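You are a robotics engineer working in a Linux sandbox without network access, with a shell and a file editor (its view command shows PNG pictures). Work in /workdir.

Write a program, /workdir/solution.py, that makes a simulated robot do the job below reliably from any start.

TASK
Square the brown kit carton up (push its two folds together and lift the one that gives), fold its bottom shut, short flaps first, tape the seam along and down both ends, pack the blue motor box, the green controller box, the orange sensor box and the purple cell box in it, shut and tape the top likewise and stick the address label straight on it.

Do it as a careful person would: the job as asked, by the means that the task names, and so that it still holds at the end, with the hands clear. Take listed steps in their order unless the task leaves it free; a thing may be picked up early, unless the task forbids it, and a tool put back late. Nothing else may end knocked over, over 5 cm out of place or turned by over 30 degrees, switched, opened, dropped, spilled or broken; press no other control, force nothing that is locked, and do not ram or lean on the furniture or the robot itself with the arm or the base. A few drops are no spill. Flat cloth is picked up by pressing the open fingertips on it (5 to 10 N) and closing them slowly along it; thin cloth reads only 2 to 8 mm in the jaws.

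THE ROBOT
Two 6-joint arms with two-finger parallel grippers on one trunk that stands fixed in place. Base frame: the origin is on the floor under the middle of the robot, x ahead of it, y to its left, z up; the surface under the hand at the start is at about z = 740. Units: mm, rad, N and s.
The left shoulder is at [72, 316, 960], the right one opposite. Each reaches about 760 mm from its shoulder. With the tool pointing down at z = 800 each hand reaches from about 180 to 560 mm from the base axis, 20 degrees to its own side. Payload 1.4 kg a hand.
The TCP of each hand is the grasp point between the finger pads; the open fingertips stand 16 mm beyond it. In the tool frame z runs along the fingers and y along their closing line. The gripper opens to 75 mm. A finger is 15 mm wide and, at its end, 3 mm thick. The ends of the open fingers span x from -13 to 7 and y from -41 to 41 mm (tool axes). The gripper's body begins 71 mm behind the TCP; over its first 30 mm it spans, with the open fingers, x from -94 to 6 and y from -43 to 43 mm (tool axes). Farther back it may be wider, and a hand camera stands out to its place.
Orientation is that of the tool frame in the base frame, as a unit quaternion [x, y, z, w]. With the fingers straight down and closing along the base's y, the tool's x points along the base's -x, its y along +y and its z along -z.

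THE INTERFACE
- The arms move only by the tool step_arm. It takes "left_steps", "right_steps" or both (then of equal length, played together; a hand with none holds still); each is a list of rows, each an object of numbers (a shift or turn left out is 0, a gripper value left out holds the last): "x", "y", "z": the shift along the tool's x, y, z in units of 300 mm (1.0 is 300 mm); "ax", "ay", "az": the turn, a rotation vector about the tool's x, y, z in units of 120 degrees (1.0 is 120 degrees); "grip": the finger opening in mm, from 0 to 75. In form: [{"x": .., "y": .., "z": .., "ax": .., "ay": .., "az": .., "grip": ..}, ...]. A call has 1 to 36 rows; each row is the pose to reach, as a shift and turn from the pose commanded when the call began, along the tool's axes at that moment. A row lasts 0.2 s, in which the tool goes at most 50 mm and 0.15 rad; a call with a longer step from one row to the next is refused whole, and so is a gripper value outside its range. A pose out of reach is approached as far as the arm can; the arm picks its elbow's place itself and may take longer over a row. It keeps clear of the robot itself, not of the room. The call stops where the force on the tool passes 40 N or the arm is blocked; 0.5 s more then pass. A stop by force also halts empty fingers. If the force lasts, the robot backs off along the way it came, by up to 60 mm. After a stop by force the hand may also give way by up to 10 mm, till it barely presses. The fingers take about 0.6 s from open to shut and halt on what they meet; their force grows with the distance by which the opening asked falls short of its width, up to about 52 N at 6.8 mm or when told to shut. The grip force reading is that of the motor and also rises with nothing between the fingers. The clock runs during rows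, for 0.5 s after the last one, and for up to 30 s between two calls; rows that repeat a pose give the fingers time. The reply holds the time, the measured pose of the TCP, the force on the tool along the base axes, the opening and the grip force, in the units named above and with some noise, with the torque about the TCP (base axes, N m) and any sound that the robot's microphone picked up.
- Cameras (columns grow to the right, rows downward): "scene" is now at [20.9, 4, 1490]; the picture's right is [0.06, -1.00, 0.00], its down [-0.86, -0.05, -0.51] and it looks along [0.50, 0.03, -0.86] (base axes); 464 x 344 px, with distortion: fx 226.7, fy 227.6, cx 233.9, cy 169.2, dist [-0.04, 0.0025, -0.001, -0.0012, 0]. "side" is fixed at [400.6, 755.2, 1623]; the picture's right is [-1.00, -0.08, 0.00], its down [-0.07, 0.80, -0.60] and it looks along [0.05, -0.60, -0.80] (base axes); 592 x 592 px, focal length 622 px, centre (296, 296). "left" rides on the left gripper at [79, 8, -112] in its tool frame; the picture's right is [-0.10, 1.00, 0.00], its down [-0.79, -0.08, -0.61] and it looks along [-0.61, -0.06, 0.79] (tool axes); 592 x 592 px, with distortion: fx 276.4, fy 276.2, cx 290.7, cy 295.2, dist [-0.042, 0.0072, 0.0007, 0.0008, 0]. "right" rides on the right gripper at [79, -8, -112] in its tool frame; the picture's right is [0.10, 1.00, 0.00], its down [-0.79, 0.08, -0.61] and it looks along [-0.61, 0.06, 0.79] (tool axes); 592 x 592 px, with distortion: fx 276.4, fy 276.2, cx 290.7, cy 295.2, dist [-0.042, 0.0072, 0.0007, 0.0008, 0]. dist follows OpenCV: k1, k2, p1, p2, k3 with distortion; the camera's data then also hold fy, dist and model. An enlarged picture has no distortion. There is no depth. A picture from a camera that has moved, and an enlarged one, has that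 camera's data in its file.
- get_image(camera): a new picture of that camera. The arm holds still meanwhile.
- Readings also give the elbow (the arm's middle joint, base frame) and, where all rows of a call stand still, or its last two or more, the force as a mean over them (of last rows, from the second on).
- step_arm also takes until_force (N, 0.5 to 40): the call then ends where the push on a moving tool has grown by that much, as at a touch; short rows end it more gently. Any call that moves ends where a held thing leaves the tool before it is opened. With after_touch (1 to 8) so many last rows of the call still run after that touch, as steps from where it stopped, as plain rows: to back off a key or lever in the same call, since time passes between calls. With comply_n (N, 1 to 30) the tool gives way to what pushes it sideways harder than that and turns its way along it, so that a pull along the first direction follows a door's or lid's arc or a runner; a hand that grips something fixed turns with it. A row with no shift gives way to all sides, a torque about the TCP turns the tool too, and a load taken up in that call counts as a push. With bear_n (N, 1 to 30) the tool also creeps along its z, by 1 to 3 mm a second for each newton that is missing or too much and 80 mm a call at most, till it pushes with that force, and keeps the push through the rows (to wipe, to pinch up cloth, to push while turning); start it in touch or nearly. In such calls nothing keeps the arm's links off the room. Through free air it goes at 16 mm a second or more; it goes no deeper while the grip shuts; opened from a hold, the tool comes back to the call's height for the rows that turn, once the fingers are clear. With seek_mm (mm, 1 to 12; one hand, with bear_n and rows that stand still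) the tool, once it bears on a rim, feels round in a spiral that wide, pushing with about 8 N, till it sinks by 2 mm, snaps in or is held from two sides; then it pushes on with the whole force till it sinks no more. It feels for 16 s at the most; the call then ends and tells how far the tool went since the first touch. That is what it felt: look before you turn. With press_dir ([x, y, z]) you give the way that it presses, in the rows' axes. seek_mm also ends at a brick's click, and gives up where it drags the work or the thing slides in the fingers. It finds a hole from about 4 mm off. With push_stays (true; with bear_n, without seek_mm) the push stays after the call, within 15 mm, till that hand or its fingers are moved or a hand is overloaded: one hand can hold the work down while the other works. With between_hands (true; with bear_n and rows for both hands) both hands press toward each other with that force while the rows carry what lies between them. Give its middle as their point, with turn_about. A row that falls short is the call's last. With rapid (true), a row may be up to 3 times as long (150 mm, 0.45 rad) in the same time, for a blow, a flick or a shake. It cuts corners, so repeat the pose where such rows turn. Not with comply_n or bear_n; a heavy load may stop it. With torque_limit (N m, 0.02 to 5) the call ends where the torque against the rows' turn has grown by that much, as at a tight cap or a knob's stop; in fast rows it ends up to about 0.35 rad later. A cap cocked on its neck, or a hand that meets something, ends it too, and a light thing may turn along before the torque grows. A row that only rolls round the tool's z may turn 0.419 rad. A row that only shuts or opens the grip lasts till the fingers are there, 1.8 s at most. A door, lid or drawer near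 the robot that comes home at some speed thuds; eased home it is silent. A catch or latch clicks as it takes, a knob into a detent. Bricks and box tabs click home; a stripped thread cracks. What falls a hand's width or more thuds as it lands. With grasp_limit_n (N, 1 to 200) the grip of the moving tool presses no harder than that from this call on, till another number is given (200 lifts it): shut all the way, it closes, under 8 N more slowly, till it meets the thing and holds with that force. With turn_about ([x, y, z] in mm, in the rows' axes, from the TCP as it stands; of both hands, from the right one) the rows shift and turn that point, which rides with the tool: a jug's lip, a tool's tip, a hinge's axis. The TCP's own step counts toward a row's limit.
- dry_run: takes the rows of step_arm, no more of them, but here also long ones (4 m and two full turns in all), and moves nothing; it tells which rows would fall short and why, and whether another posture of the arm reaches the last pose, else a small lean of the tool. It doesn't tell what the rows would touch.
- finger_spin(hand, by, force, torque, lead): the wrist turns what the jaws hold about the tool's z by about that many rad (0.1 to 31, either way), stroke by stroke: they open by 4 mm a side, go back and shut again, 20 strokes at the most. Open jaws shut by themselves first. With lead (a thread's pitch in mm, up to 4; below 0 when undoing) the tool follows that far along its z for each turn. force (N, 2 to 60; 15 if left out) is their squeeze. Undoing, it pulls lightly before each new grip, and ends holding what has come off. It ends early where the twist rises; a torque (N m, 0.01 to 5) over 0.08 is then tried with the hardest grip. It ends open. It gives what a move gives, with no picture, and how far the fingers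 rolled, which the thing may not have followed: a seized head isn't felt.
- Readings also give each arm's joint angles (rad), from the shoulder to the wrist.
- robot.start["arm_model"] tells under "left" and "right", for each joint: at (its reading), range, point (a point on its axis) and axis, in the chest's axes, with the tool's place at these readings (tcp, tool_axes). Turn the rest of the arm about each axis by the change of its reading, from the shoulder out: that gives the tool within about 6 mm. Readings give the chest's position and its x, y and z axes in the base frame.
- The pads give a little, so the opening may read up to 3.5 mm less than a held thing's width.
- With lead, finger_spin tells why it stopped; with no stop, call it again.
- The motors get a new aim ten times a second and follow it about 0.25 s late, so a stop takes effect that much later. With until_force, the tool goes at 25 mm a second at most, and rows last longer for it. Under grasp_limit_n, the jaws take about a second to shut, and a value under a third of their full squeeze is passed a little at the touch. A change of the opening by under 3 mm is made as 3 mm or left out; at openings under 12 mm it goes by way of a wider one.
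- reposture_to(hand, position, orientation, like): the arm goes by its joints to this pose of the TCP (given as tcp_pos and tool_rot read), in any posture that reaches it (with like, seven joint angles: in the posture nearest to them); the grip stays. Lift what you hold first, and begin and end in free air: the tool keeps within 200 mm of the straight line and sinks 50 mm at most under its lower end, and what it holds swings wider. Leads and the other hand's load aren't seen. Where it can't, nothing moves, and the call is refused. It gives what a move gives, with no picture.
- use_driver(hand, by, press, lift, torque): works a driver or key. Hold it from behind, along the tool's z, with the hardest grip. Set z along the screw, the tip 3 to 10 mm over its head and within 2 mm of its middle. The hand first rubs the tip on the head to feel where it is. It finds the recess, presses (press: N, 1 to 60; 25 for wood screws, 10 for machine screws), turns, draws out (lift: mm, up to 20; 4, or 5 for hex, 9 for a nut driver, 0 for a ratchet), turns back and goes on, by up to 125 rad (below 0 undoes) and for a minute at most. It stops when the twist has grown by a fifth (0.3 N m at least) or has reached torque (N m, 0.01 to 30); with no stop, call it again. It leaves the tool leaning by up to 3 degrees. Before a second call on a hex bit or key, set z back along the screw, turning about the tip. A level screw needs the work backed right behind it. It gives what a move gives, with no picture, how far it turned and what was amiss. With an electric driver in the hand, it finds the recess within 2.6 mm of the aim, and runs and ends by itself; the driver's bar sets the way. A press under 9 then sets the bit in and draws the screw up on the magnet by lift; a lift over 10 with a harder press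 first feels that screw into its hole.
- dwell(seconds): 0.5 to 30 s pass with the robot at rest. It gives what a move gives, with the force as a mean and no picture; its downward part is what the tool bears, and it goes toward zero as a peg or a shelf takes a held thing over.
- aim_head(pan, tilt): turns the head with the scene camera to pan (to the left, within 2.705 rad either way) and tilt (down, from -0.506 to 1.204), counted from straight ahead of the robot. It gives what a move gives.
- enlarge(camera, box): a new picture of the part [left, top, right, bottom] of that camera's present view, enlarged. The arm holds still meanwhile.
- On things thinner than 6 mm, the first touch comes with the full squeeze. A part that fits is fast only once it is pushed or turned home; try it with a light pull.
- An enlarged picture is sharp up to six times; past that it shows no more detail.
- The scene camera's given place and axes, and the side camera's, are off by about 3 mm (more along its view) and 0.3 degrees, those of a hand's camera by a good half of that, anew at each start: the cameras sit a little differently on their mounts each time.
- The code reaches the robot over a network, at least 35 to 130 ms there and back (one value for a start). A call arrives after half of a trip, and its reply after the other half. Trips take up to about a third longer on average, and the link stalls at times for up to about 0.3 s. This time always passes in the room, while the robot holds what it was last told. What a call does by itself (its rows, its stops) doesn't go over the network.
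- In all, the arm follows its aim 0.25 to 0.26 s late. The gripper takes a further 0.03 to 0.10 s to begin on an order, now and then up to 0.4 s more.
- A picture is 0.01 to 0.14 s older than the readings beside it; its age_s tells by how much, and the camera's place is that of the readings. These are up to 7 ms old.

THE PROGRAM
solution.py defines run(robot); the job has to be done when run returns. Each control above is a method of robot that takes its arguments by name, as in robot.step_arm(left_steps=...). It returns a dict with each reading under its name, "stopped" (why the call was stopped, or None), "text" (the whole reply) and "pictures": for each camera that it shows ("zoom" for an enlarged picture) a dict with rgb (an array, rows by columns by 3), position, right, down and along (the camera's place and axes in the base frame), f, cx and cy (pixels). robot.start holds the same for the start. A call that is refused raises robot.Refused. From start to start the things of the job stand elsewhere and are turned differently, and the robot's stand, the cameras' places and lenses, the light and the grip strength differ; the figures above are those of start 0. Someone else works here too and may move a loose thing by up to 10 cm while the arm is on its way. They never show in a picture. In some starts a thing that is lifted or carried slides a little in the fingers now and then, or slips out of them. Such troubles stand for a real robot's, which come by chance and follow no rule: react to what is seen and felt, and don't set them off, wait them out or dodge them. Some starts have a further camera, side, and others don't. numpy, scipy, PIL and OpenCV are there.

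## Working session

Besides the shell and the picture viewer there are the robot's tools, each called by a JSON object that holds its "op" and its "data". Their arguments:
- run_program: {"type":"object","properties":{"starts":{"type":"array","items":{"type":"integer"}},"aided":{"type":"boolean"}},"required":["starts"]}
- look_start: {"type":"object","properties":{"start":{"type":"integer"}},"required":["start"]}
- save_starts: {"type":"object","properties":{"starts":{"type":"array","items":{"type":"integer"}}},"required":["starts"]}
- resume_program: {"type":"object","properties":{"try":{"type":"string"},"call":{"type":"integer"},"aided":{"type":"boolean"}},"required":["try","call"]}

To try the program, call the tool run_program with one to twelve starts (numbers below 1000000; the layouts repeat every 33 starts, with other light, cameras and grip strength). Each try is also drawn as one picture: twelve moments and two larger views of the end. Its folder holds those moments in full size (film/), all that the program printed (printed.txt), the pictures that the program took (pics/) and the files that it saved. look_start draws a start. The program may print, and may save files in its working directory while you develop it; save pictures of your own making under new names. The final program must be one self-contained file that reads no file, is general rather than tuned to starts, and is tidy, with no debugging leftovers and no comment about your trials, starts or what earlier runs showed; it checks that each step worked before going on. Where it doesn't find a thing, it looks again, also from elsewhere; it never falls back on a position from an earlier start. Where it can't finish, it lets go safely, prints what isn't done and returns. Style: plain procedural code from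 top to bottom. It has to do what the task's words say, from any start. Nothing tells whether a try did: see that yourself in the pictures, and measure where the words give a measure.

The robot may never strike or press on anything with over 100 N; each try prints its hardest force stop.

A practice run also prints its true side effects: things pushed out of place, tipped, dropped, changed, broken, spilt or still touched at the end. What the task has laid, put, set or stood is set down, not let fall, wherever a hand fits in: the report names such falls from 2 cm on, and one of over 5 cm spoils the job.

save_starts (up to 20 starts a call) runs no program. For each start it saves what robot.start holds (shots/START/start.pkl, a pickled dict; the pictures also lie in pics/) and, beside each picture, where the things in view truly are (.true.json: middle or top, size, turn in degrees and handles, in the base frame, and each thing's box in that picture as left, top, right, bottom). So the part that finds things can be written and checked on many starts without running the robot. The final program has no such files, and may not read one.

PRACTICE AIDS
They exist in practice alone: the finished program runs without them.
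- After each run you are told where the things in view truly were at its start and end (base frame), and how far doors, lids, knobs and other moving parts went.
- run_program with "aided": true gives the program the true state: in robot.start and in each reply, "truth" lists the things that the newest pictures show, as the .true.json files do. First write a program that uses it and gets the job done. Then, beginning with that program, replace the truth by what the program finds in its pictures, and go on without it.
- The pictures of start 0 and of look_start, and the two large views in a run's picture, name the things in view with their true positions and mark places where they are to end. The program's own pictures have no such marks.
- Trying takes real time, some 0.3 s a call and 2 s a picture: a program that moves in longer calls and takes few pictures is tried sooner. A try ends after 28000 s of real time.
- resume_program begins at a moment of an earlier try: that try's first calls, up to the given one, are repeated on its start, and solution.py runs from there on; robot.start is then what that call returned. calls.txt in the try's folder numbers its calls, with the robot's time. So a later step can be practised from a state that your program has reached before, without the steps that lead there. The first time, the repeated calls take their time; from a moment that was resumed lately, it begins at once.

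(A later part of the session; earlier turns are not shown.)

```bash
cd /workdir && cat src/clear.py src/things.py
```

```text
# ---------------------------------------------------------------- keeping clear

def hand_balls(opening):
    """Balls (x, y, z, radius in the tool frame) that mark out a hand."""
    balls = []
    for z, back, thick in ((16, -10, 3), (0, -22, 6), (-17, -40, 12), (-32, -60, 20), (-43, -96, 27), (-66, -96, 27)):
        balls += [(x, s * (opening / 2 + thick), z, 0) for s in (-1, 1) for x in np.linspace(back, 6, 1 + math.ceil((6 - back) / 26))]
    balls += [(x, y, -74, 10) for x in (-85, -57, -30, -3) for y in (-34, 0, 34)]
    balls += [(-44, 0, z, 31) for z in (-105, -135, -165, -185)]
    return np.array(balls + [(10, 0, -118, 8), (40, 0, -118, 8), (79, 0, -117, 23)], float)


def arm_balls(hand, T, opening):
    """Balls in the base frame that mark out an arm with its tool at T."""
    points, axes, _ = chain(hand, joints_for(hand, T)[0])
    links = [np.column_stack([np.linspace(points[i], points[i + 1], n), np.full(n, r)]) for i, n, r in ((1, 7, 45), (2, 7, 42), (3, 3, 36))]
    wrist_motor = [*(points[4] + 58 * SIDE[hand] * axes[4]), 31]
    own = np.vstack([hand_balls(opening), S["held"].get(hand, np.zeros((0, 4)))])
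    return np.vstack([np.column_stack([at(T, own[:, :3]), own[:, 3]]), *links, wrist_motor])


def distance(balls, blocks):
    """The least distance from balls to blocks (pose, half size, and the radius of their upright edges)."""
    least = 1000.0
    for T, half, *radius in blocks:
        r = radius[0] if radius else 0.0
        d = np.abs((balls[:, :3] - T[:3, 3]) @ T[:3, :3]) - half + (r, r, 0)
        d = np.column_stack([np.linalg.norm(np.maximum(d[:, :2], 0), axis=1) + np.minimum(d[:, :2].max(1), 0) - r, d[:, 2]])
        least = min(least, (np.linalg.norm(np.maximum(d, 0), axis=1) + np.minimum(d.max(1), 0) - balls[:, 3]).min())
    return least


def between(a, b):
    return (np.linalg.norm(a[:, None, :3] - b[None, :, :3], axis=2) - a[:, 3:] - b[:, 3]).min()


def blocks_but(names):
    return [block for name, blocks in S["things"].items() if name not in names for block in blocks]


def holding(hand, T, balls, weight=0.0, centre=(0, 0, 0)):
    """Notes that a hand carries a thing, which lies at T in the tool's frame."""
    S["held"][hand] = np.column_stack([at(T, balls[:, :3]), balls[:, 3]])
    S["load"][hand] = weight, at(T, centre)
    S["taken at"][hand] = where(hand)


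def room(hand, poses, opening=None, but=()):
    """How near an arm comes to the things on the table, but for some, at these poses."""
    opening = width(hand) if opening is None else opening
    return distance(np.vstack([arm_balls(hand, T, opening) for T in poses]), blocks_but(but))


def route(hand, B, opening):
    """Poses on a way by the joints to B, with the arm raised as far as the things in between need."""
    a, b = motor_joints(hand, S["aim"][hand])[0], motor_joints(hand, B)[0]
    enough = min(25, room(hand, [S["aim"][hand]], opening), room(hand, [B], opening)) - 3
    best = -1000, [B]
    for lifts in sorted(itertools.product((0, 0.15, 0.3, 0.5), repeat=2), key=sum):
        raised = [np.clip(q + lift * vec(0, -0.7, -0.6, 0.5, 0, 0), np.minimum(q, LOW + 0.15), np.maximum(q, HIGH - 0.15))
                  for q, lift in zip((a, b), lifts)]
        stops = [a, *raised, b]
        path = [true_pose(hand, p + (q - p) * t) for p, q in zip(stops, stops[1:])
                for t in np.linspace(0, 1, 1 + math.ceil(np.abs(q - p).max() / 0.11))[1:]][:-1] + [B]
        if reach_margin(hand, path) >= 0:
            best = max(best, (room(hand, path, opening), path), key=lambda c: c[0])
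            if best[0] >= enough:
                break
    if best[0] < enough: print('tight route',hand,best[0],enough)
    return best[1]


def travel(goals, grips=None, **options):
    """A quick move through free air; where the arms would meet on the way, one goes after the other."""
    for h in S["stopped"] & set(goals):
        start_afresh(h)
    opening = {h: max(width(h), (grips or {}).get(h, 0)) for h in HANDS}
    paths = {h: route(h, T, opening[h]) for h, T in goals.items()}
    plans = [[paths]]
    if len(paths) == 2:
        plans += [[{h: paths[h]} for h in order] for order in (HANDS, HANDS[::-1])]

    def apart(plan):
        now, least = dict(S["aim"]), 30.0
        for part in plan:
            for k in range(max(map(len, part.values()))):
                now.update({h: p[min(k, len(p) - 1)] for h, p in part.items()})
                least = min(least, between(*(arm_balls(h, now[h], opening[h]) for h in HANDS)))
        return least

    for part in max(plans, key=apart):
        stop = move(part, speed=380, turn=1.2, grips=grips, **options)
        if stop:
            return stop


# ---------------------------------------------------------------- finding the other things

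BOXES = {"blue": (vec(37.5, 25, 14), 241, 18), "green": (vec(42.5, 27, 11), 146, 17),
         "orange": (vec(30, 22.5, 12), 33, 10), "purple": (vec(31, 20, 11), 293, 18)}
BOARD = TABLE + 8
LABEL, FEEDER = vec(57, 38, 0), (pose([26, 0, -37.5]), vec(59, 60, 37.5))
ROLL = vec(-107, 58.5, 0)


def colours(pic):
    """Hue in degrees, strength of colour and brightness of each pixel."""
    rgb = cv2.GaussianBlur(np.asarray(pic["rgb"], np.float32), (0, 0), 0.7)
    a, b = ((rgb[..., k] - rgb[..., k + 1]) / (rgb.sum(2) + 40) for k in (0, 1))
    return np.degrees(np.arctan2(b, a)), np.hypot(a, b), rgb.mean(2)


def hued(pic, hue, spread, least=0.06):
    """1 where a picture has a hue, -1 where it has another, 0 where it is grey."""
    hues, strength, _ = colours(pic)
    return np.clip((spread - np.abs((hues - hue + 180) % 360 - 180)) / 3, -1, 1) * np.clip((strength - least) / 0.04 + 0.5, 0, 1)


def disc(centre, radius, heights):
    return np.array([centre + vec(radius * math.cos(a), radius * math.sin(a), z) for a in np.arange(24) * math.pi / 12 for z in heights])


def match(pic, guesses, parts):
    """Shifts and turns level poses till the parts (corners, likeness), painted in order, cover what is most like them.
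    Gives the best pose, and the pixels under the last part."""
    likeness = np.array([like for _, like in parts])
    canvas = np.zeros(likeness.shape[1:], np.uint8)

    def score(T):
        canvas[:] = 0
        for k, (corners, _) in enumerate(parts):
            cv2.fillConvexPoly(canvas, cv2.convexHull(np.int32(project(pic, pic["C"], at(T, corners)) * 8)), k + 1, shift=3)
        x, y, w, h = cv2.boundingRect(canvas)
        return sum(like[y:y + h, x:x + w][canvas[y:y + h, x:x + w] == k + 1].sum() for k, like in enumerate(likeness))

    def best_near(T):
        x = climb(lambda x: score(T @ pose([x[0], x[1], 0], rot(Z, x[2]))), np.zeros(3), (4, 4, 6), 5)[0]
        return T @ pose([x[0], x[1], 0], rot(Z, x[2]))

    T = max(map(best_near, guesses), key=score)
    score(T)
    return T, canvas == len(parts)


def share_of(likeness, pixels):
    return likeness[pixels].sum() / max(1, pixels.sum())


def round_about(T, span):
    return T[0, 3] - span, T[0, 3] + span, T[1, 3] - span, T[1, 3] + span


def see_box(pic, area, name, hidden=(), floor=BOARD):
    """A box's pose (its middle, x along it) in an area of the table, or None."""
    half, hue, spread = BOXES[name]
    hues, strength, light = colours(pic)
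    if name == "orange":
        board = np.median(np.append(hues[(np.abs(hues - 62) < 16) & (np.abs(strength - 0.115) < 0.035) & (light > 90)], 55))
        hue = hue + np.interp(light, (60, 130), (-10, 0.6 * (board - 55)))
    like = hued(pic, hue, spread + np.interp(strength, (0.19, 0.25), (0, 10)), 0.05)
    like[silhouette(pic, [(T, size + 4) for T, size in hidden], 1)] = 0
    pale = np.clip((0.05 - strength) / 0.02, 0, 1) * np.clip(light / 120, 0, 1)
    T = find_shape(pic, np.maximum(like, 0) * (hues % 360 > 22) * np.clip(strength / 0.25, 0.3, 1), floor + half[2], oblong(half + 2), 55, range(0, 180, 15), area, 3.0)[0]
    wood = cv2.dilate(np.float32(like < -0.5), np.ones((41, 41)))
    T, inside = match(pic, [T @ pose(0 * Z, rot(Z, a)) for a in (0, 45, 90, 135)], [(CORNERS * half, like + 0.4 * pale * wood)])
    return T if share_of(np.maximum(like, -0.3), inside) > 0.15 else None


def see_gun(pic, area):
    """The tape gun's pose, from its red core and handle, or None."""
    red = hued(pic, 1, 10, 0.1)

    def shape(x, y):
        return np.minimum(np.hypot(x, y) - 37, oblong((66, 13))(x + 127, y + 25))

    T, score = find_shape(pic, np.maximum(red, 0), TABLE + 50, shape, 200, range(-90, 150, 5), area, 4.0, 12.0)
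    if score < 0.4:
        return None
    red -= 0.3 * (1 - np.abs(red)) * np.clip(colours(pic)[2] / 100, 0, 1)
    T, core = match(pic, [shifted(T, -21 * Z)], [(CORNERS * (64.5, 10, 15.5) + (-127.5, -25, 0), red), (disc(0 * Z, 36.5, [27.5]), red)])
    return T @ pose(-ROLL) if share_of(red, core) > 0.4 else None


def see_label(pic, area, hidden=np.False_):
    """The pose of the label on its feeder, with x toward the feeder's back, or None."""
    _, strength, light = colours(pic)
    view = plan_view(pic, light, TABLE + 75, area, 4.0)
    dark, bright = np.percentile(view[view > 0], (2, 99))
    white = np.clip((light - dark) / (bright - dark) * 4 - 2, -1, 1) * (strength < 0.12) * ~hidden

    def shape(x, y):
        return np.where(x < -30, 100, oblong(LABEL)(x, y))

    T, score = find_shape(pic, (white + 1) / 2, TABLE + 75, shape, 70, range(-60, 61, 5), area, 3.0, 18.0)
    T, paper = match(pic, [T], [(at(FEEDER[0], CORNERS * (FEEDER[1] - (4, 4, 0))), -white), (CORNERS * LABEL, white)])
    feeder = silhouette(pic, [(T @ FEEDER[0], FEEDER[1])], 1) & ~paper
    return T if score > 0.4 and share_of(white, paper) > 0.2 and share_of(white, feeder) < -0.3 else None


def gun_blocks(G):
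    """The tape gun: roller, roll, handle and side plate. G lies in the roller, with -x toward the handle."""
    return [(G, vec(12, 12, 26), 12), (G @ pose(ROLL), vec(55, 55, 29), 55), (G @ pose([-228, 33.5, 0]), vec(71, 11, 17)),
            (G @ pose([-50, 18, 0], rot(Z, -20)), vec(50, 22, 29))]


def it_is(name, T):
    """Notes where a thing lies, and gives that pose."""
    S["places"][name] = T
    S["things"][name] = gun_blocks(T) if name == "gun" else [(T, LABEL), (T @ FEEDER[0], FEEDER[1])] if name == "label" else [(T, BOXES[name][0])]
    return T


def see(name, pic, area):
    if name in BOXES:
        return see_box(pic, area, name, S["things"].get("carton", ()))
    return see_gun(pic, area) if name == "gun" else see_label(pic, area)


def find(name, area):
    """Looks for a thing in an area with the head's camera, then all over the table, then with the head turned."""
    hand = "left" if name in BOXES else "right"
    travel({hand: PARK[hand]})
    for pan, region in ((0.0, area), (0.0, (190, 720, -660, 660)), (0.35 * SIDE[hand], (190, 720, -660, 660))):
        if pan:
            call("aim_head", pan=pan, tilt=1.04)
            picture("scene")
        T = see(name, picture("scene", [[x, y, z] for x in region[:2] for y in region[2:] for z in (TABLE, TABLE + 75)]), region)
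        if T is not None:
            middle = T @ pose(ROLL - (35, 0, 0)) if name == "gun" else T
            T = see(name, picture("scene", at(middle, CORNERS * (170 if name == "gun" else 90, 90, 40))), round_about(middle, 170))
        if pan:
            call("aim_head", pan=0.0, tilt=1.04)
            picture("scene")
        if T is not None:
            report_thing(name, T)
            return it_is(name, T)
    raise Trouble(f"I can't find the {name}" + " box" * (name in BOXES))


def look_closely(hand, name):
    """Looks at a thing with the camera of the hand that hovers over it, or else with the head's; tells how far it is from where it was."""
    before = S["places"][name]
    middle = before @ pose(ROLL - (35, 0, 0)) if name == "gun" else before
    T = see(name, picture(hand), round_about(middle, 150))
    if T is None:
        T = find(name, round_about(middle, 200))
    report_thing(name, T)
    if name in BOXES and T[:3, 0] @ before[:3, 0] < 0:
        T = T @ pose(0 * Z, rot(Z, 180))
    return np.linalg.norm(at(it_is(name, T), 50 * np.eye(3)) - at(before, 50 * np.eye(3)), axis=1).max()


def find_table(pic):
    """Where the table's top begins, and where the white sheet leans at its back."""
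    area = (195, 860, -450, 450)
    things = [(T, half + 18) for T, half, *_ in blocks_but(("table", "stand"))]
    free = plan_view(pic, ~silhouette(pic, things, 1), TABLE, area, 3.0) > 0.9
    view = cv2.blur(plan_view(pic, pic["rgb"] * ~pic["hidden"][..., None], TABLE, area, 3.0), (3, 3))
    light = view.sum(2) + 1
    tint = view / light[..., None]
    bare = free & (tint[..., 0] < 0.36) & (light > 60)
    bare[:55] = bare[145:] = False
    tint, light = tint - np.median(tint[bare], 0), light / np.median(light[bare])

    def first(pixels, least, start):
        rows = np.convolve(pixels[start:].sum(1) > least, np.ones(8), "valid") == 8
        return area[0] + 3.0 * (start + (rows.argmax() if rows.any() else len(rows)))

    S["edge"] = first((np.abs(tint).max(2) < 0.025) & (light > 0.65), 30, 0)
    foot = first((free & (tint[..., 0] > 0.008) & (light > 0.95))[:, 70:], 14, int((S["edge"] + 320 - area[0]) / 3))
    S["things"]["easel"] = [(pose([foot, 0, TABLE], rot(Y, 33)) @ pose([20, 0, 150]), vec(20, 350, 160))]


def note_board():
    """The board that the boxes lie on, from their places."""
    places = np.array([S["places"][name] for name in BOXES])
    turn = np.angle(np.sum((places[:, 0, 0] + 1j * places[:, 1, 0]) ** 4), deg=True) / 4
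    S["things"]["board"] = [(on_table([*places[:, :2, 3].mean(0), turn]), vec(110, 110, BOARD - TABLE))]


def survey(flat):
    """Finds all the things round the flat carton."""
    carton_is("lying", [*table_numbers(flat @ pose([SHORT / 2, 0, 0])), 2])
    travel(PARK)
    find("gun", (250, 700, -560, -120))
    find("label", (300, 700, -640, -320))
    area = (200, 680, 100, 600)
    for name in ("purple", "green", "blue", "orange"):
        find(name, area)
        area = round_about(pose(np.mean([T[:3, 3] for name, T in S["places"].items() if name in BOXES], 0)), 200)
    note_board()
    find_table(picture("scene"))
```

```bash
cd /workdir && echo 231; sed -n '/mark long-1/,$p' runs/093_start231/out.txt | cut -c1-200 | head -70; echo; echo 236;  cut -c1-200 runs/093_start236/out.txt | head -20; ls runs/093_start236/pics | tail -30
```

```text
231
== mark long-1 call 154 t 233.9
[157] SEEN gun [ 335.5 -467.    72.8] ([336.0, -473.0, 769.0], 72.0, 0)
[159] at gun r tip [ 335.3 -524.2  748.4] off [ 0.4 -2.4  2.5] roff [-0.1 -0.4 -0.2] F [-0.3 -0.9 -0.2] w 50.2 m 0.75 
[160] gripped r tip [ 335.  -523.9  747.7] off [ 0.1 -2.1  1.8] roff [-0.2 -0.3 -0.3] F [-1.1  0.7  1.1] w 21.7 m 0.75 
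in hand [-0.3  0.5 -1.8] 0.9885948620558342
in hand [ 0.   0.2 -3. ] 0.9904405811144442
in hand [ 1.   7.4 -5. ] 0.8992300075413842
[170] laid r tip [ 335.9 -525.4  748.4] off [ 1.5  0.9 14. ] roff [ 0.6 -0.5  0.2] F [-0.2 -1.   0.9] w 21.7 m 0.78 
[173] SEEN gun [ 335.7 -468.1   73.1] ([336.0, -474.0, 769.0], 72.0, 0)
[175] SEEN gun [ 335.9 -467.    73.5] ([336.0, -474.0, 769.0], 72.0, 0)
[177] at gun r tip [ 336.  -522.8  748.7] off [ 0.5 -1.   3. ] roff [-0.  -0.2 -0.2] F [ 0.3 -2.1  0.7] w 49.9 m 0.74 
[178] gripped r tip [ 336.  -523.2  748.5] off [ 0.5 -1.3  2.8] roff [-0.1 -0.3 -0.4] F [-0.5  0.4  0.8] w 21.7 m 0.74 
in hand [-0.7  1.4 -1. ] 0.9933617586765827
in hand [-1.1  0.9 -0.3] 0.9882924282657455
in hand [ 0.8  7.2 -6.5] 0.9102316631727769
[188] laid r tip [ 336.5 -523.5  748.9] off [ 0.3  1.5 11.8] roff [ 0.3 -0.7  0.5] F [ 0.2  0.3 -0.3] w 21.7 m 0.77 
[191] SEEN gun [ 334.5 -468.4   74.2] ([336.0, -474.0, 769.0], 73.0, 0)
[193] SEEN gun [ 335.1 -467.7   74.2] ([336.0, -474.0, 769.0], 73.0, 0)
[195] at gun r tip [ 336.9 -524.9  747.6] off [ 0.5 -1.4  3. ] roff [-0.1 -0.3 -0.1] F [-0.3 -0.8  2.6] w 49.9 m 0.74 
[196] gripped r tip [ 336.5 -525.   747.8] off [ 0.1 -1.5  3.2] roff [ 0.  -0.2 -0.3] F [ 0.6 -0.9  1.2] w 21.7 m 0.74 
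in hand [ 0.4  1.1 -3.2] 0.9900100204076189
in hand [ 0.8  1.6 -4. ] 0.9897603483080829
in hand [ 2.   7.3 -5.5] 0.9153355842997896
[206] laid r tip [ 336.5 -526.   748.2] off [ 0.4  0.4 12.5] roff [ 0.4 -0.7  0.3] F [-1.3  0.5  1. ] w 21.7 m 0.76 
[209] SEEN gun [ 334.7 -468.4   75. ] ([335.0, -475.0, 769.0], 74.0, 0)
[211] SEEN gun [ 335.2 -468.1   75. ] ([335.0, -475.0, 769.0], 74.0, 0)
[213] at gun r tip [ 337.6 -524.7  747.5] off [ 0.8 -1.1  3.7] roff [ 0.3 -0.4 -0.1] F [-0.7  0.   2.5] w 49.9 m 0.73 
[214] gripped r tip [ 337.5 -524.5  747.8] off [ 0.7 -0.9  3.9] roff [ 0.2 -0.3 -0.3] F [ 0.2 -0.2  1.4] w 21.7 m 0.73 
in hand [-0.2  1.5 -1.8] 0.9914061287788668
in hand [-0.2  1.5 -0.6] 0.9886491962942305
in hand [ 1.   7.4 -5.4] 0.9064193477517942
[224] laid r tip [ 338.1 -526.   748.2] off [ 1.1 -0.9 11.4] roff [ 0.1 -0.5  0.5] F [ 0.2 -2.1  0.3] w 21.7 m 0.75 
[227] SEEN gun [ 335.4 -469.6   75.8] ([336.0, -476.0, 769.0], 75.0, 0)
[229] SEEN gun [ 335.5 -469.4   76.1] ([336.0, -476.0, 769.0], 75.0, 0)
[231] at gun r tip [ 338.8 -525.8  748. ] off [-0.2 -0.8  3. ] roff [ 0.1 -0.3 -0.4] F [ 0.6 -0.3  0.9] w 49.9 m 0.71 
[232] gripped r tip [ 339.3 -526.2  747.8] off [ 0.3 -1.2  2.8] roff [-0.1 -0.3 -0.3] F [ 1.3 -0.2  1.1] w 21.7 m 0.71 
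in hand [-0.3  2.5 -1.4] 0.9885187861271676
in hand [-0.2  1.7 -0.6] 0.9855731435420264
in hand [ 1.3  8.8 -5.1] 0.907962645558627
[242] laid r tip [ 338.9 -528.4  748.1] off [ 0.6 -0.9 11.9] roff [ 0.1 -0.5  0.4] F [-0.2 -1.5  0.6] w 21.7 m 0.74 
[245] SEEN gun [ 335.4 -471.7   77.2] ([336.0, -478.0, 769.0], 76.0, 0)
[247] SEEN gun [ 335.4 -471.5   77.2] ([336.0, -478.0, 769.0], 76.0, 0)
[249] at gun r tip [ 340.8 -528.1  748.6] off [ 0.7 -2.1  3.6] roff [-0.  -0.4  0.1] F [ 0.1 -0.2  1.5] w 49.9 m 0.70 
[250] gripped r tip [ 340.4 -527.9  748.1] off [ 0.3 -1.9  3.1] roff [-0.1 -0.3 -0.2] F [ 1.4 -1.4  1.2] w 21.7 m 0.70 
in hand [-1.   1.7 -0.8] 0.9914595922527709
in hand [-1.   1.5 -0.8] 0.9909455128205128
in hand [ 0.5  7.1 -6.3] 0.9068549644552633
[260] laid r tip [ 338.9 -528.5  748.2] off [-2.   1.5 10. ] roff [ 0.4 -0.2  0.3] F [-2.3  1.6 -0.9] w 21.7 m 0.72 
[263] SEEN gun [ 333.4 -473.7   78.1] ([335.0, -479.0, 769.0], 77.0, 0)
[265] SEEN gun [ 333.3 -473.4   78.1] ([335.0, -479.0, 769.0], 77.0, 0)
[267] at gun r tip [ 339.  -529.9  749.1] off [ 1.5 -0.7  3.9] roff [ 0.  -0.4 -0. ] F [-0.6  0.3  1.1] w 49.9 m 0.69 
[268] gripped r tip [ 338.7 -530.3  749. ] off [ 1.3 -1.2  3.8] roff [ 0.  -0.4 -0.3] F [ 2.1 -1.3  1.9] w 21.7 m 0.69 
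in hand [-0.4  1.1 -0.5] 0.9880427257586234
in hand [-0.   1.5 -1.2] 0.991591052621027
in hand [ 1.   7.4 -5.4] 0.9084725674379873
[278] laid r tip [ 338.8 -530.5  749.1] off [ 0.1  1.7 12.3] roff [ 0.2 -0.4  0.5] F [-2.3  3.5  2.5] w 21.7 m 0.71 
[281] SEEN gun [ 332.7 -474.5   78.5] ([334.0, -480.0, 769.0], 78.0, 0)
[283] SEEN gun [ 332.6 -473.8   79.2] ([334.0, -480.0, 769.0], 78.0, 0)
[285] at gun r tip [ 338.9 -530.6  748.1] off [ 1.2 -1.8  3.8] roff [-0.4 -0.4 -0.4] F [0.7 0.5 2.1] w 49.9 m 0.69 
[286] gripped r tip [ 338.1 -529.6  748.2] off [ 0.4 -0.8  3.9] roff [ 0.  -0.3 -0.5] F [ 1.2 -0.7  1. ] w 21.7 m 0.69 
in hand [-1.   0.4 -1.2] 0.9909991834534689
in hand [-0.8  0.4  0.5] 0.9896503540636409
in hand [ 0.7  6.5 -6.1] 0.9278064864145726
[296] laid r tip [ 338.9 -530.2  748.5] off [ 0.8  1.2 12.2] roff [ 0.3 -0.5  0.1] F [-0.8 -0.9 -0.3] w 21.7 m 0.71 
[299] SEEN gun [ 332.2 -474.7   79.6] ([333.0, -480.0, 769.0], 79.0, 0)
I have to stop: I can't take the tape gun. Not done: fold and tape its bottom; stand it upright; pack the four boxes; fold and tape its top; put the tape gun back; stick the label on.
Traceback (most recent call last):
  File "solution.py", line 2207, in work
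    step(); mark(f'step{k}')
    ~~~~^^

236
[26] SEEN gun [ 372.9 -389.6   -2. ] ([372.0, -389.0, 769.0], -2.0, 0)
I have to stop: I can't find the label. Not done: find the things and make room; square the carton up; stand it bottom up; fold and tape its bottom; stand it upright; pack the four boxes; fold and tap
Traceback (most recent call last):
  File "solution.py", line 2207, in work
    step(); mark(f'step{k}')
    ~~~~^^
  File "solution.py", line 2166, in get_ready
    survey(calibrate()); mark('surveyed')
    ~~~~~~^^^^^^^^^^^^^
  File "solution.py", line 1144, in survey
    find("label", (300, 700, -640, -320))
    ~~~~^^^^^^^^^^^^^^^^^^^^^^^^^^^^^^^^^
  File "solution.py", line 1095, in find
    raise Trouble(f"I can't find the {name}" + " box" * (name in BOXES))
<run_path>.Trouble: I can't find the label

011_left.json
011_left.png
012_right.json
012_right.png
016_left.json
016_left.png
017_right.json
017_right.png
019_left.json
019_left.png
020_right.json
020_right.png
023_left.json
023_left.png
024_right.json
024_right.png
029_zoom.json
029_zoom.png
030_zoom.json
030_zoom.png
032_zoom.json
032_zoom.png
033_zoom.json
033_zoom.png
036_scene.json
036_scene.png
037_zoom.json
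037_zoom.png
039_scene.json
039_scene.png
```

```bash
cd /workdir && echo 233; sed -n '/mark step7/,$p' runs/093_start233/out.txt | cut -c1-200 | head -40; echo; echo 240;  sed -n '/mark step6/,$p' runs/093_start240/out.txt | cut -c1-220 | head -70
```

```text
233
== mark step7 call 439 t 686.1
pinch (15, 25) 25.0
slide till [431.3  15.  -23.7  87.2] [420.   20.   32.   87.2] 18.128185352913164
tips upright [431.3  15.  -23.7  87.2] [420.   20.   32.   87.2] {'left': (np.float64(25.0), (0, 0, -40)), 'right': (np.float64(25.0), (0, 0, -40))}
[441] stayed [-0.  -0.1 -0.1 -0.1] 98/106
[443] slid l tip [388.4  95.4 820.6] off [ -3.3  30.8 -23.5] roff [6.  3.8 4.5] F [-0.8  6.2 -3.1] w 0.0 m 0.62 
[443] slid r tip [456.7 -52.2 816.4] off [ 13.4 -32.2 -13.9] roff [-6.6 -1.  -4.5] F [-3.8 -5.9  0.3] w 0.0 m 0.65 
[444] slid carton ([380.0, 92.0, 792.0], 18.0, 90) bbf=90.0 btf=90.4 bw=92.5 fbf=90.0 ftf=90.0 ltf=96.9 rbf=89.7 rtf=92.5 rw=87.5
[449] SEEN upright [411.4  16.8  18.7  86.8] share 0.98 
== mark faced call 449 t 699.2
label before [-0.2  0.2 -0.7]
[455] pinched r tip [ 463.4 -471.3  827.9] off [ 1.1  1.3 15.1] roff [ 0.5 -3.2  1.8] F [-1.3 -0.9  1.6] w 0.2 m 0.52 
I have to stop: I can't find the label. Not done: stick the label on.
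Traceback (most recent call last):
  File "solution.py", line 2207, in work
    step(); mark(f'step{k}')
    ~~~~^^
  File "solution.py", line 2145, in stick_label
    find("label", round_about(S["places"]["label"], 250))
    ~~~~^^^^^^^^^^^^^^^^^^^^^^^^^^^^^^^^^^^^^^^^^^^^^^^^^
  File "solution.py", line 1095, in find
    raise Trouble(f"I can't find the {name}" + " box" * (name in BOXES))
<run_path>.Trouble: I can't find the label


240
== mark step6 call 477 t 778.3
[480] SEEN label [ 480.3 -516.3    8. ] ([476.0, -513.0, 815.0], -82.0, 0)
gun to [ 650.8 -412.4    0. ] 8.702221907906562
[482] SEEN gun [ 307.7 -528.7   60. ] ([310.0, -532.0, 769.0], 60.0, 0)
[484] at gun r tip [ 292.3 -590.   749.8] off [ 0.3 -1.8  3.1] roff [-0.2  0.1  0.2] F [ 0.2 -0.5  0.7] w 50.0 m 0.11 
[485] gripped r tip [ 292.8 -589.6  748.1] off [ 0.8 -1.4  1.5] roff [-0.3 -0.2  0.1] F [-0.7 -0.8  0.9] w 21.8 m 0.11 
[488] laid r tip [ 448.4 -379.   748. ] off [ 3.  -0.5  4.3] roff [-0.2 -0.8  0.2] F [ 2.   0.7 -3.3] w 21.8 m 0.93 
[491] SEEN gun [ 509.3 -365.4    0. ] ([506.0, -360.0, 769.0], 1.0, 0)
== mark step7 call 491 t 795.9
pinch (15, 25) 25.0
slide till [429.9 -58.9 -25.   86.9] [420.  -40.   32.   86.9] 17.321018694354507
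tips upright [429.9 -58.9 -25.   86.9] [420.  -40.   32.   86.9] {'left': (np.float64(25.0), (0, 0, -40)), 'right': (np.float64(25.0), (0, 0, -40))}
[493] stayed [-0.2 -0.1 -0.2 -0. ] 88/97
[495] slid l tip [385.4  32.7 819.5] off [ -6.8  30.9 -28.9] roff [6.3 4.2 3.9] F [ 2.   4.  -1.6] w 0.4 m 0.73 
[495] slid r tip [ 455.4 -114.5  817.4] off [ 12.6 -33.4 -10.5] roff [-6.6 -1.7 -3.3] F [ 0.5 -6.1 -0.3] w 0.0 m 0.57 
[496] slid carton ([378.0, 29.0, 792.0], 19.0, 90) bbf=90.0 btf=90.3 bw=92.6 fbf=90.0 ftf=89.8 ltf=94.4 rbf=89.7 rtf=92.2 rw=87.4
[501] SEEN upright [408.6 -46.1  19.3  86.4] share 0.96 
tips upright [408.6 -46.1  19.3  86.4] [420.  -40.   32.   86.4] {'left': (np.float64(25.0), (0, 0, -40)), 'right': (np.float64(25.0), (0, 0, -40))}
[503] stayed [-0.   0.2  0.   0. ] 103/109
[505] slid l tip [383.7  32.2 819.2] off [-14.5  30.1 -32.9] roff [6.3 6.3 3. ] F [-1.6  6.3  1.7] w 0.4 m 0.73 
[505] slid r tip [ 462.  -112.3  819.8] off [ 18.5 -29.4  -7.4] roff [-5.2 -2.9 -3.4] F [ 0.2 -5.8  0. ] w 0.0 m 0.58 
[506] slid carton None bbf=90.0 btf=90.3 bw=92.6 fbf=90.0 ftf=89.7 lbf=89.7 ltf=94.4 rbf=89.7 rtf=92.2 rw=87.4
[511] SEEN upright [408.7 -46.8  19.6  86.2] share 0.97 
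tips upright [408.7 -46.8  19.6  86.2] [420.  -40.   32.   86.2] {'left': (np.float64(25.0), (0, 0, -40)), 'right': (np.float64(25.0), (0, 0, -40))}
[513] stayed [0.1 0.2 0.1 0.1] 99/104
[515] slid l tip [383.6  32.  818.3] off [-14.7  29.6 -33.5] roff [6.3 5.9 2.9] F [-0.1  6.1 -0.1] w 0.4 m 0.73 
[515] slid r tip [ 461.4 -112.2  820.4] off [ 18.1 -29.5  -6.8] roff [-5.1 -3.1 -3.2] F [-1.1 -5.6  0.7] w 0.0 m 0.58 
[516] slid carton ([377.0, 28.0, 792.0], 20.0, 90) bbf=90.0 btf=90.3 bw=92.6 fbf=90.0 ftf=89.7 ltf=94.4 rbf=89.7 rtf=92.2 rw=87.4
[521] SEEN upright [408.5 -46.8  20.   85.9] share 0.96 
tips upright [408.5 -46.8  20.   85.9] [420.  -40.   32.   85.9] {'left': (np.float64(25.0), (0, 0, -40)), 'right': (np.float64(25.0), (0, 0, -40))}
[523] stayed [0.1 0.2 0.1 0.1] 108/112
[525] slid l tip [383.3  31.7 819.5] off [-15.3  29.1 -32.4] roff [6.2 6.1 2.5] F [-0.4  5.  -0.9] w 0.4 m 0.73 
[525] slid r tip [ 462.9 -111.6  819.8] off [ 19.6 -28.8  -7.4] roff [-5.1 -3.1 -3.2] F [-0.6 -6.4 -0.1] w 0.0 m 0.58 
[526] slid carton ([377.0, 27.0, 792.0], 20.0, 90) bbf=90.0 btf=90.3 bw=92.6 fbf=90.0 ftf=89.7 ltf=94.4 rbf=89.7 rtf=92.2 rw=87.4
[531] SEEN upright [408.6 -47.   20.5  85.7] share 0.96 
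I have to stop: I can't slide the carton to where I can work on it. Not done: stick the label on.
Traceback (most recent call last):
  File "solution.py", line 2207, in work
    step(); mark(f'step{k}')
    ~~~~^^
  File "solution.py", line 2149, in stick_label
    slide_till(lambda x: laying_ease(x, how[0]), places); mark('faced')
    ~~~~~~~~~~^^^^^^^^^^^^^^^^^^^^^^^^^^^^^^^^^^^^^^^^^^
  File "solution.py", line 1245, in slide_till
    raise Trouble("I can't slide the carton to where I can work on it")
<run_path>.Trouble: I can't slide the carton to where I can work on it
```

```bash
cd /workdir && echo 241; cut -c1-220 runs/093_start241/out.txt | sed -n '/mark surveyed/,$p' | head -90
```

```text
241
== mark surveyed call 44 t 45.0
gun to [ 370.1 -462.9   48. ] 13.39327831439245
[46] SEEN gun [ 405.8 -306.2    5. ] ([396.0, -300.0, 769.0], 7.0, 0)
[48] at gun r tip [ 345.7 -328.4  748.8] off [0.2 0.9 1.5] roff [-0.  -0.1  0. ] F [-0.7  0.2  2. ] w 50.0 m 0.72 
[49] gripped r tip [ 345.6 -328.6  748.8] off [0.1 0.8 1.5] roff [ 0.1 -0.1  0.3] F [-0.9  1.1  0.9] w 21.8 m 0.72 
[52] laid r tip [ 210.  -593.4  751.5] off [ 2.4 -2.7  5.8] roff [-0.6 -0.5 -0.1] F [1.  1.6 1.7] w 21.8 m 0.10 
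[55] SEEN gun [ 235.9 -534.8   50. ] ([235.0, -536.0, 769.0], 49.0, 0)
[57] SEEN lying [ 323.8  -15.4 -103.     1.4] share 0.84 
== mark step0 call 57 t 64.1
[59] stayed [ 0.1  0.   0.  -0.1] 137/164
[63] touch l tip [371.8 181.5 743.8] off [ -7.  -23.5  39.1] roff [-7.6  4.   2.6] F [-0.9 -0.9 16.4] w 0.0 m 0.98 
[63] touch r tip [ 285.  -181.2  779.1] off [-2.8  0.7 -1. ] roff [-0.3  0.6 -0. ] F [-0.3 -1.1 -0.1] w 0.0 m 0.48 
start 0.0 hinge 95.28404599072692 779.0983746210793 stop -118.75688970769986 757.4544893204851
[64] arc[(4.5, 32)] -58.4 r tip [ 311.9 -109.9  854.8] off [-1.  -0.5 -4.4] roff [-0.7  0.8 -0.3] F [-1.3 -0.5 -1.9] w 0.0 m 0.54 
[70] SEEN lying [ 323.9  -15.6 -103.     1.3] share 0.83 
[72] stayed [ 0.   0.2  0.1 -0.1] 136/163
[76] touch l tip [375.4 189.7 743.1] off [ -4.3 -15.   25.1] roff [-4.7  2.4  2.1] F [ 0.7 -0.5 11.5] w 0.0 m 0.94 
[76] touch r tip [ 284.3 -183.   777.9] off [-3.6 -0.9 -1.1] roff [-0.3  0.6  0.1] F [-1.3 -0.1  0.1] w 0.0 m 0.48 
start 0.0 hinge 97.02629826658857 777.9246239662044 stop -118.7809588811217 771.5148288576066
[77] arc[(4.5, 32)] -57.8 r tip [ 309.8 -110.8  858.8] off [-2.7 -0.9 -2.6] roff [-0.3  0.7 -0.2] F [-2.2  1.5 -0.5] w 0.0 m 0.53 
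[83] SEEN lying [ 324.   -15.5 -103.     1.3] share 0.83 
[85] stayed [-0.1  0.2  0.  -0. ] 137/163
[89] touch l tip [376.1 190.1 743.2] off [ -3.5 -14.8  25.1] roff [-4.9  2.1  1.7] F [-1.3 -0.3 11. ] w 0.0 m 0.94 
[89] touch r tip [ 285.6 -183.2  779.2] off [-2.4 -1.1 -0.2] roff [-0.   0.4 -0.1] F [-1.5 -0.2  0.6] w 0.0 m 0.48 
start 0.0 hinge 96.98325819326055 779.1612009294787 stop -118.84369375846019 771.5198339427932
[90] arc[(4.5, 32)] -57.6 r tip [ 310.8 -111.5  858.1] off [-1.8 -1.5 -4.1] roff [-0.4  0.5 -0.3] F [-0.1  0.  -3.2] w 0.0 m 0.53 
[96] SEEN lying [ 323.9  -15.5 -103.     1.3] share 0.84 
[98] stayed [ 0.1  0.2  0.  -0.1] 136/164
[102] touch l tip [375.1 189.4 743.4] off [ -4.4 -15.8  25. ] roff [-5.   2.   1.7] F [-1.6 -0.5 11.9] w 0.0 m 0.94 
[102] touch r tip [ 286.7 -182.2  778.7] off [-1.1 -0.2 -0.5] roff [ 0.1  0.1 -0.2] F [-1.1 -0.1  0.6] w 0.0 m 0.48 
start 0.0 hinge 95.78965342215449 778.7450890533742 stop -119.12762123190045 771.8663594892554
[103] arc[(4.5, 32)] -57.0 r tip [ 310.1 -110.4  858. ] off [-3.2 -1.8 -4.1] roff [-0.3  0.4 -0.2] F [-0.1  0.5 -1.5] w 0.0 m 0.53 
[109] SEEN lying [ 323.9  -15.5 -103.     1.4] share 0.84 
[111] stayed [-0.1  0.2  0.1 -0. ] 135/162
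[115] touch l tip [376.6 189.9 743.4] off [ -2.4 -15.3  24.7] roff [-4.7  2.2  1.8] F [-2.3  0.1 11.4] w 0.0 m 0.94 
[115] touch r tip [ 286.3 -182.7  778.1] off [-1.5 -0.7 -1. ] roff [-0.3  0.3  0. ] F [-0.9 -1.4  2. ] w 0.0 m 0.48 
start 0.0 hinge 96.39625798114943 778.1202538316389 stop -118.9579834389849 771.9253866326458
[116] arc[(4.5, 32)] -67.4 r tip [ 312.1 -111.1  857.4] off [-0.7 -1.9 -4. ] roff [ 0.1  0.4 -0.3] F [ 1.6  0.4 -2.6] w 0.0 m 0.53 
[122] SEEN lying [ 323.9  -15.4 -103.     1.3] share 0.83 
[124] stayed [ 0.1  0.   0.  -0.1] 135/162
[128] touch l tip [377.7 198.5 742.6] off [-2.4 -6.7  9.5] roff [-2.2  1.   0.8] F [-2.2 -0.9  5.6] w 0.0 m 0.89 
[128] touch r tip [ 286.7 -182.   778.5] off [-1.2 -0.  -0.9] roff [ 0.2  0.  -0.3] F [-0.4 -0.1  0.1] w 0.0 m 0.48 
start 0.0 hinge 95.67608485768037 778.5298854315549 stop -119.08830571372641 787.0319528628522
[129] arc[(4.5, 32)] -106.1 r tip [ 312.7 -107.8  862.3] off [-1.  -0.7 -3.4] roff [-0.2  0.3 -0.3] F [ 1.2  0.2 -2.4] w 0.0 m 0.52 
[135] SEEN lying [ 319.2  -30.6 -100.9    1.5] share 0.82 
[137] stayed [0.1 0.  0.  0. ] 133/162
[141] touch l tip [361.3 177.6 743. ] off [ -2.3 -15.7  22.6] roff [-4.7  2.   1.6] F [-2.4  0.8 10. ] w 0.0 m 1.01 
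[141] touch r tip [ 284.6 -198.3  773.4] off [-3.3  0.  -1.3] roff [-0.3  0.5  0.3] F [-1.2 -0.1  0.6] w 0.0 m 0.53 
start 0.0 hinge 96.16142094006878 773.4198887051435 stop -119.55217456678128 771.3419501832942
[142] arc[(4.5, 32)] -81.5 r tip [ 300.5 -126.   845.6] off [0. 0. 0.] roff [0. 0. 0.] F [ 0.  -0.4  1.8] w 0.0 m 0.50 stopped in row 7 (left hand): the force on the tool passed its limit a
[148] SEEN lying [ 318.4  -33.8 -100.9    1.7] share 0.83 
[150] stayed [-0.1  0.2  0.1 -0. ] 129/160
[154] touch l tip [362.5 183.2 743.1] off [-0.6 -7.1  7.9] roff [-1.8  0.8  0.8] F [0.2 1.  5. ] w 0.0 m 0.96 
[154] touch r tip [ 285.9 -202.2  774.6] off [-1.  -0.7 -0.7] roff [-0.   0.4 -0. ] F [-0.1 -1.4  2.7] w 0.0 m 0.53 
start 0.0 hinge 96.47194175824839 774.6060479385749 stop -119.70055927059181 786.7756393042299
[155] arc[(4.5, 32)] -106.1 r tip [ 297.8 -127.7  854.5] off [-2.5 -0.7 -2.2] roff [-0.3  0.3  0.1] F [ 0.6 -1.2 -0.3] w 0.0 m 0.47 
[161] SEEN lying [ 317.2  -42.  -100.4    1.5] share 0.81 
[163] stayed [-0.5  0.3  0.1  0. ] 131/163
[167] touch l tip [356.6 175.6 743. ] off [-1.6 -7.8  8.1] roff [-2.1  0.8  0.7] F [-1.3  0.8  5. ] w 0.0 m 0.99 
[167] touch r tip [ 285.1 -209.2  773.1] off [-1.6  0.7 -1.9] roff [-0.2  0.3 -0.1] F [ 1.6 -0.8 -0.4] w 0.0 m 0.55 
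start 0.0 hinge 95.13033729450797 773.0968017291195 stop -119.99233080709054 786.1713877442708
[168] arc[(4.5, 32)] -105.4 r tip [ 296.1 -134.1  851.7] off [-0.4 -0.5 -2.6] roff [ 0.1  0.1 -0.6] F [-2.   2.1  0.5] w 0.0 m 0.46 
[174] SEEN lying [314.9 -50.3 -99.9   1.8] share 0.82 TRUE lying [309.7 -47.  -99.4   2.1] rms 0.5 err [ 5.2 -3.3 -0.5 -0.3]
I have to stop: the carton doesn't stay square. Not done: square the carton up; stand it bottom up; fold and tape its bottom; stand it upright; pack the four boxes; fold and tape its top; put the tape gun back; stick the
Traceback (most recent call last):
  File "solution.py", line 2207, in work
    step(); mark(f'step{k}')
    ~~~~^^
  File "solution.py", line 1353, in square_up
    raise Trouble("the carton doesn't stay square")
<run_path>.Trouble: the carton doesn't stay square
```

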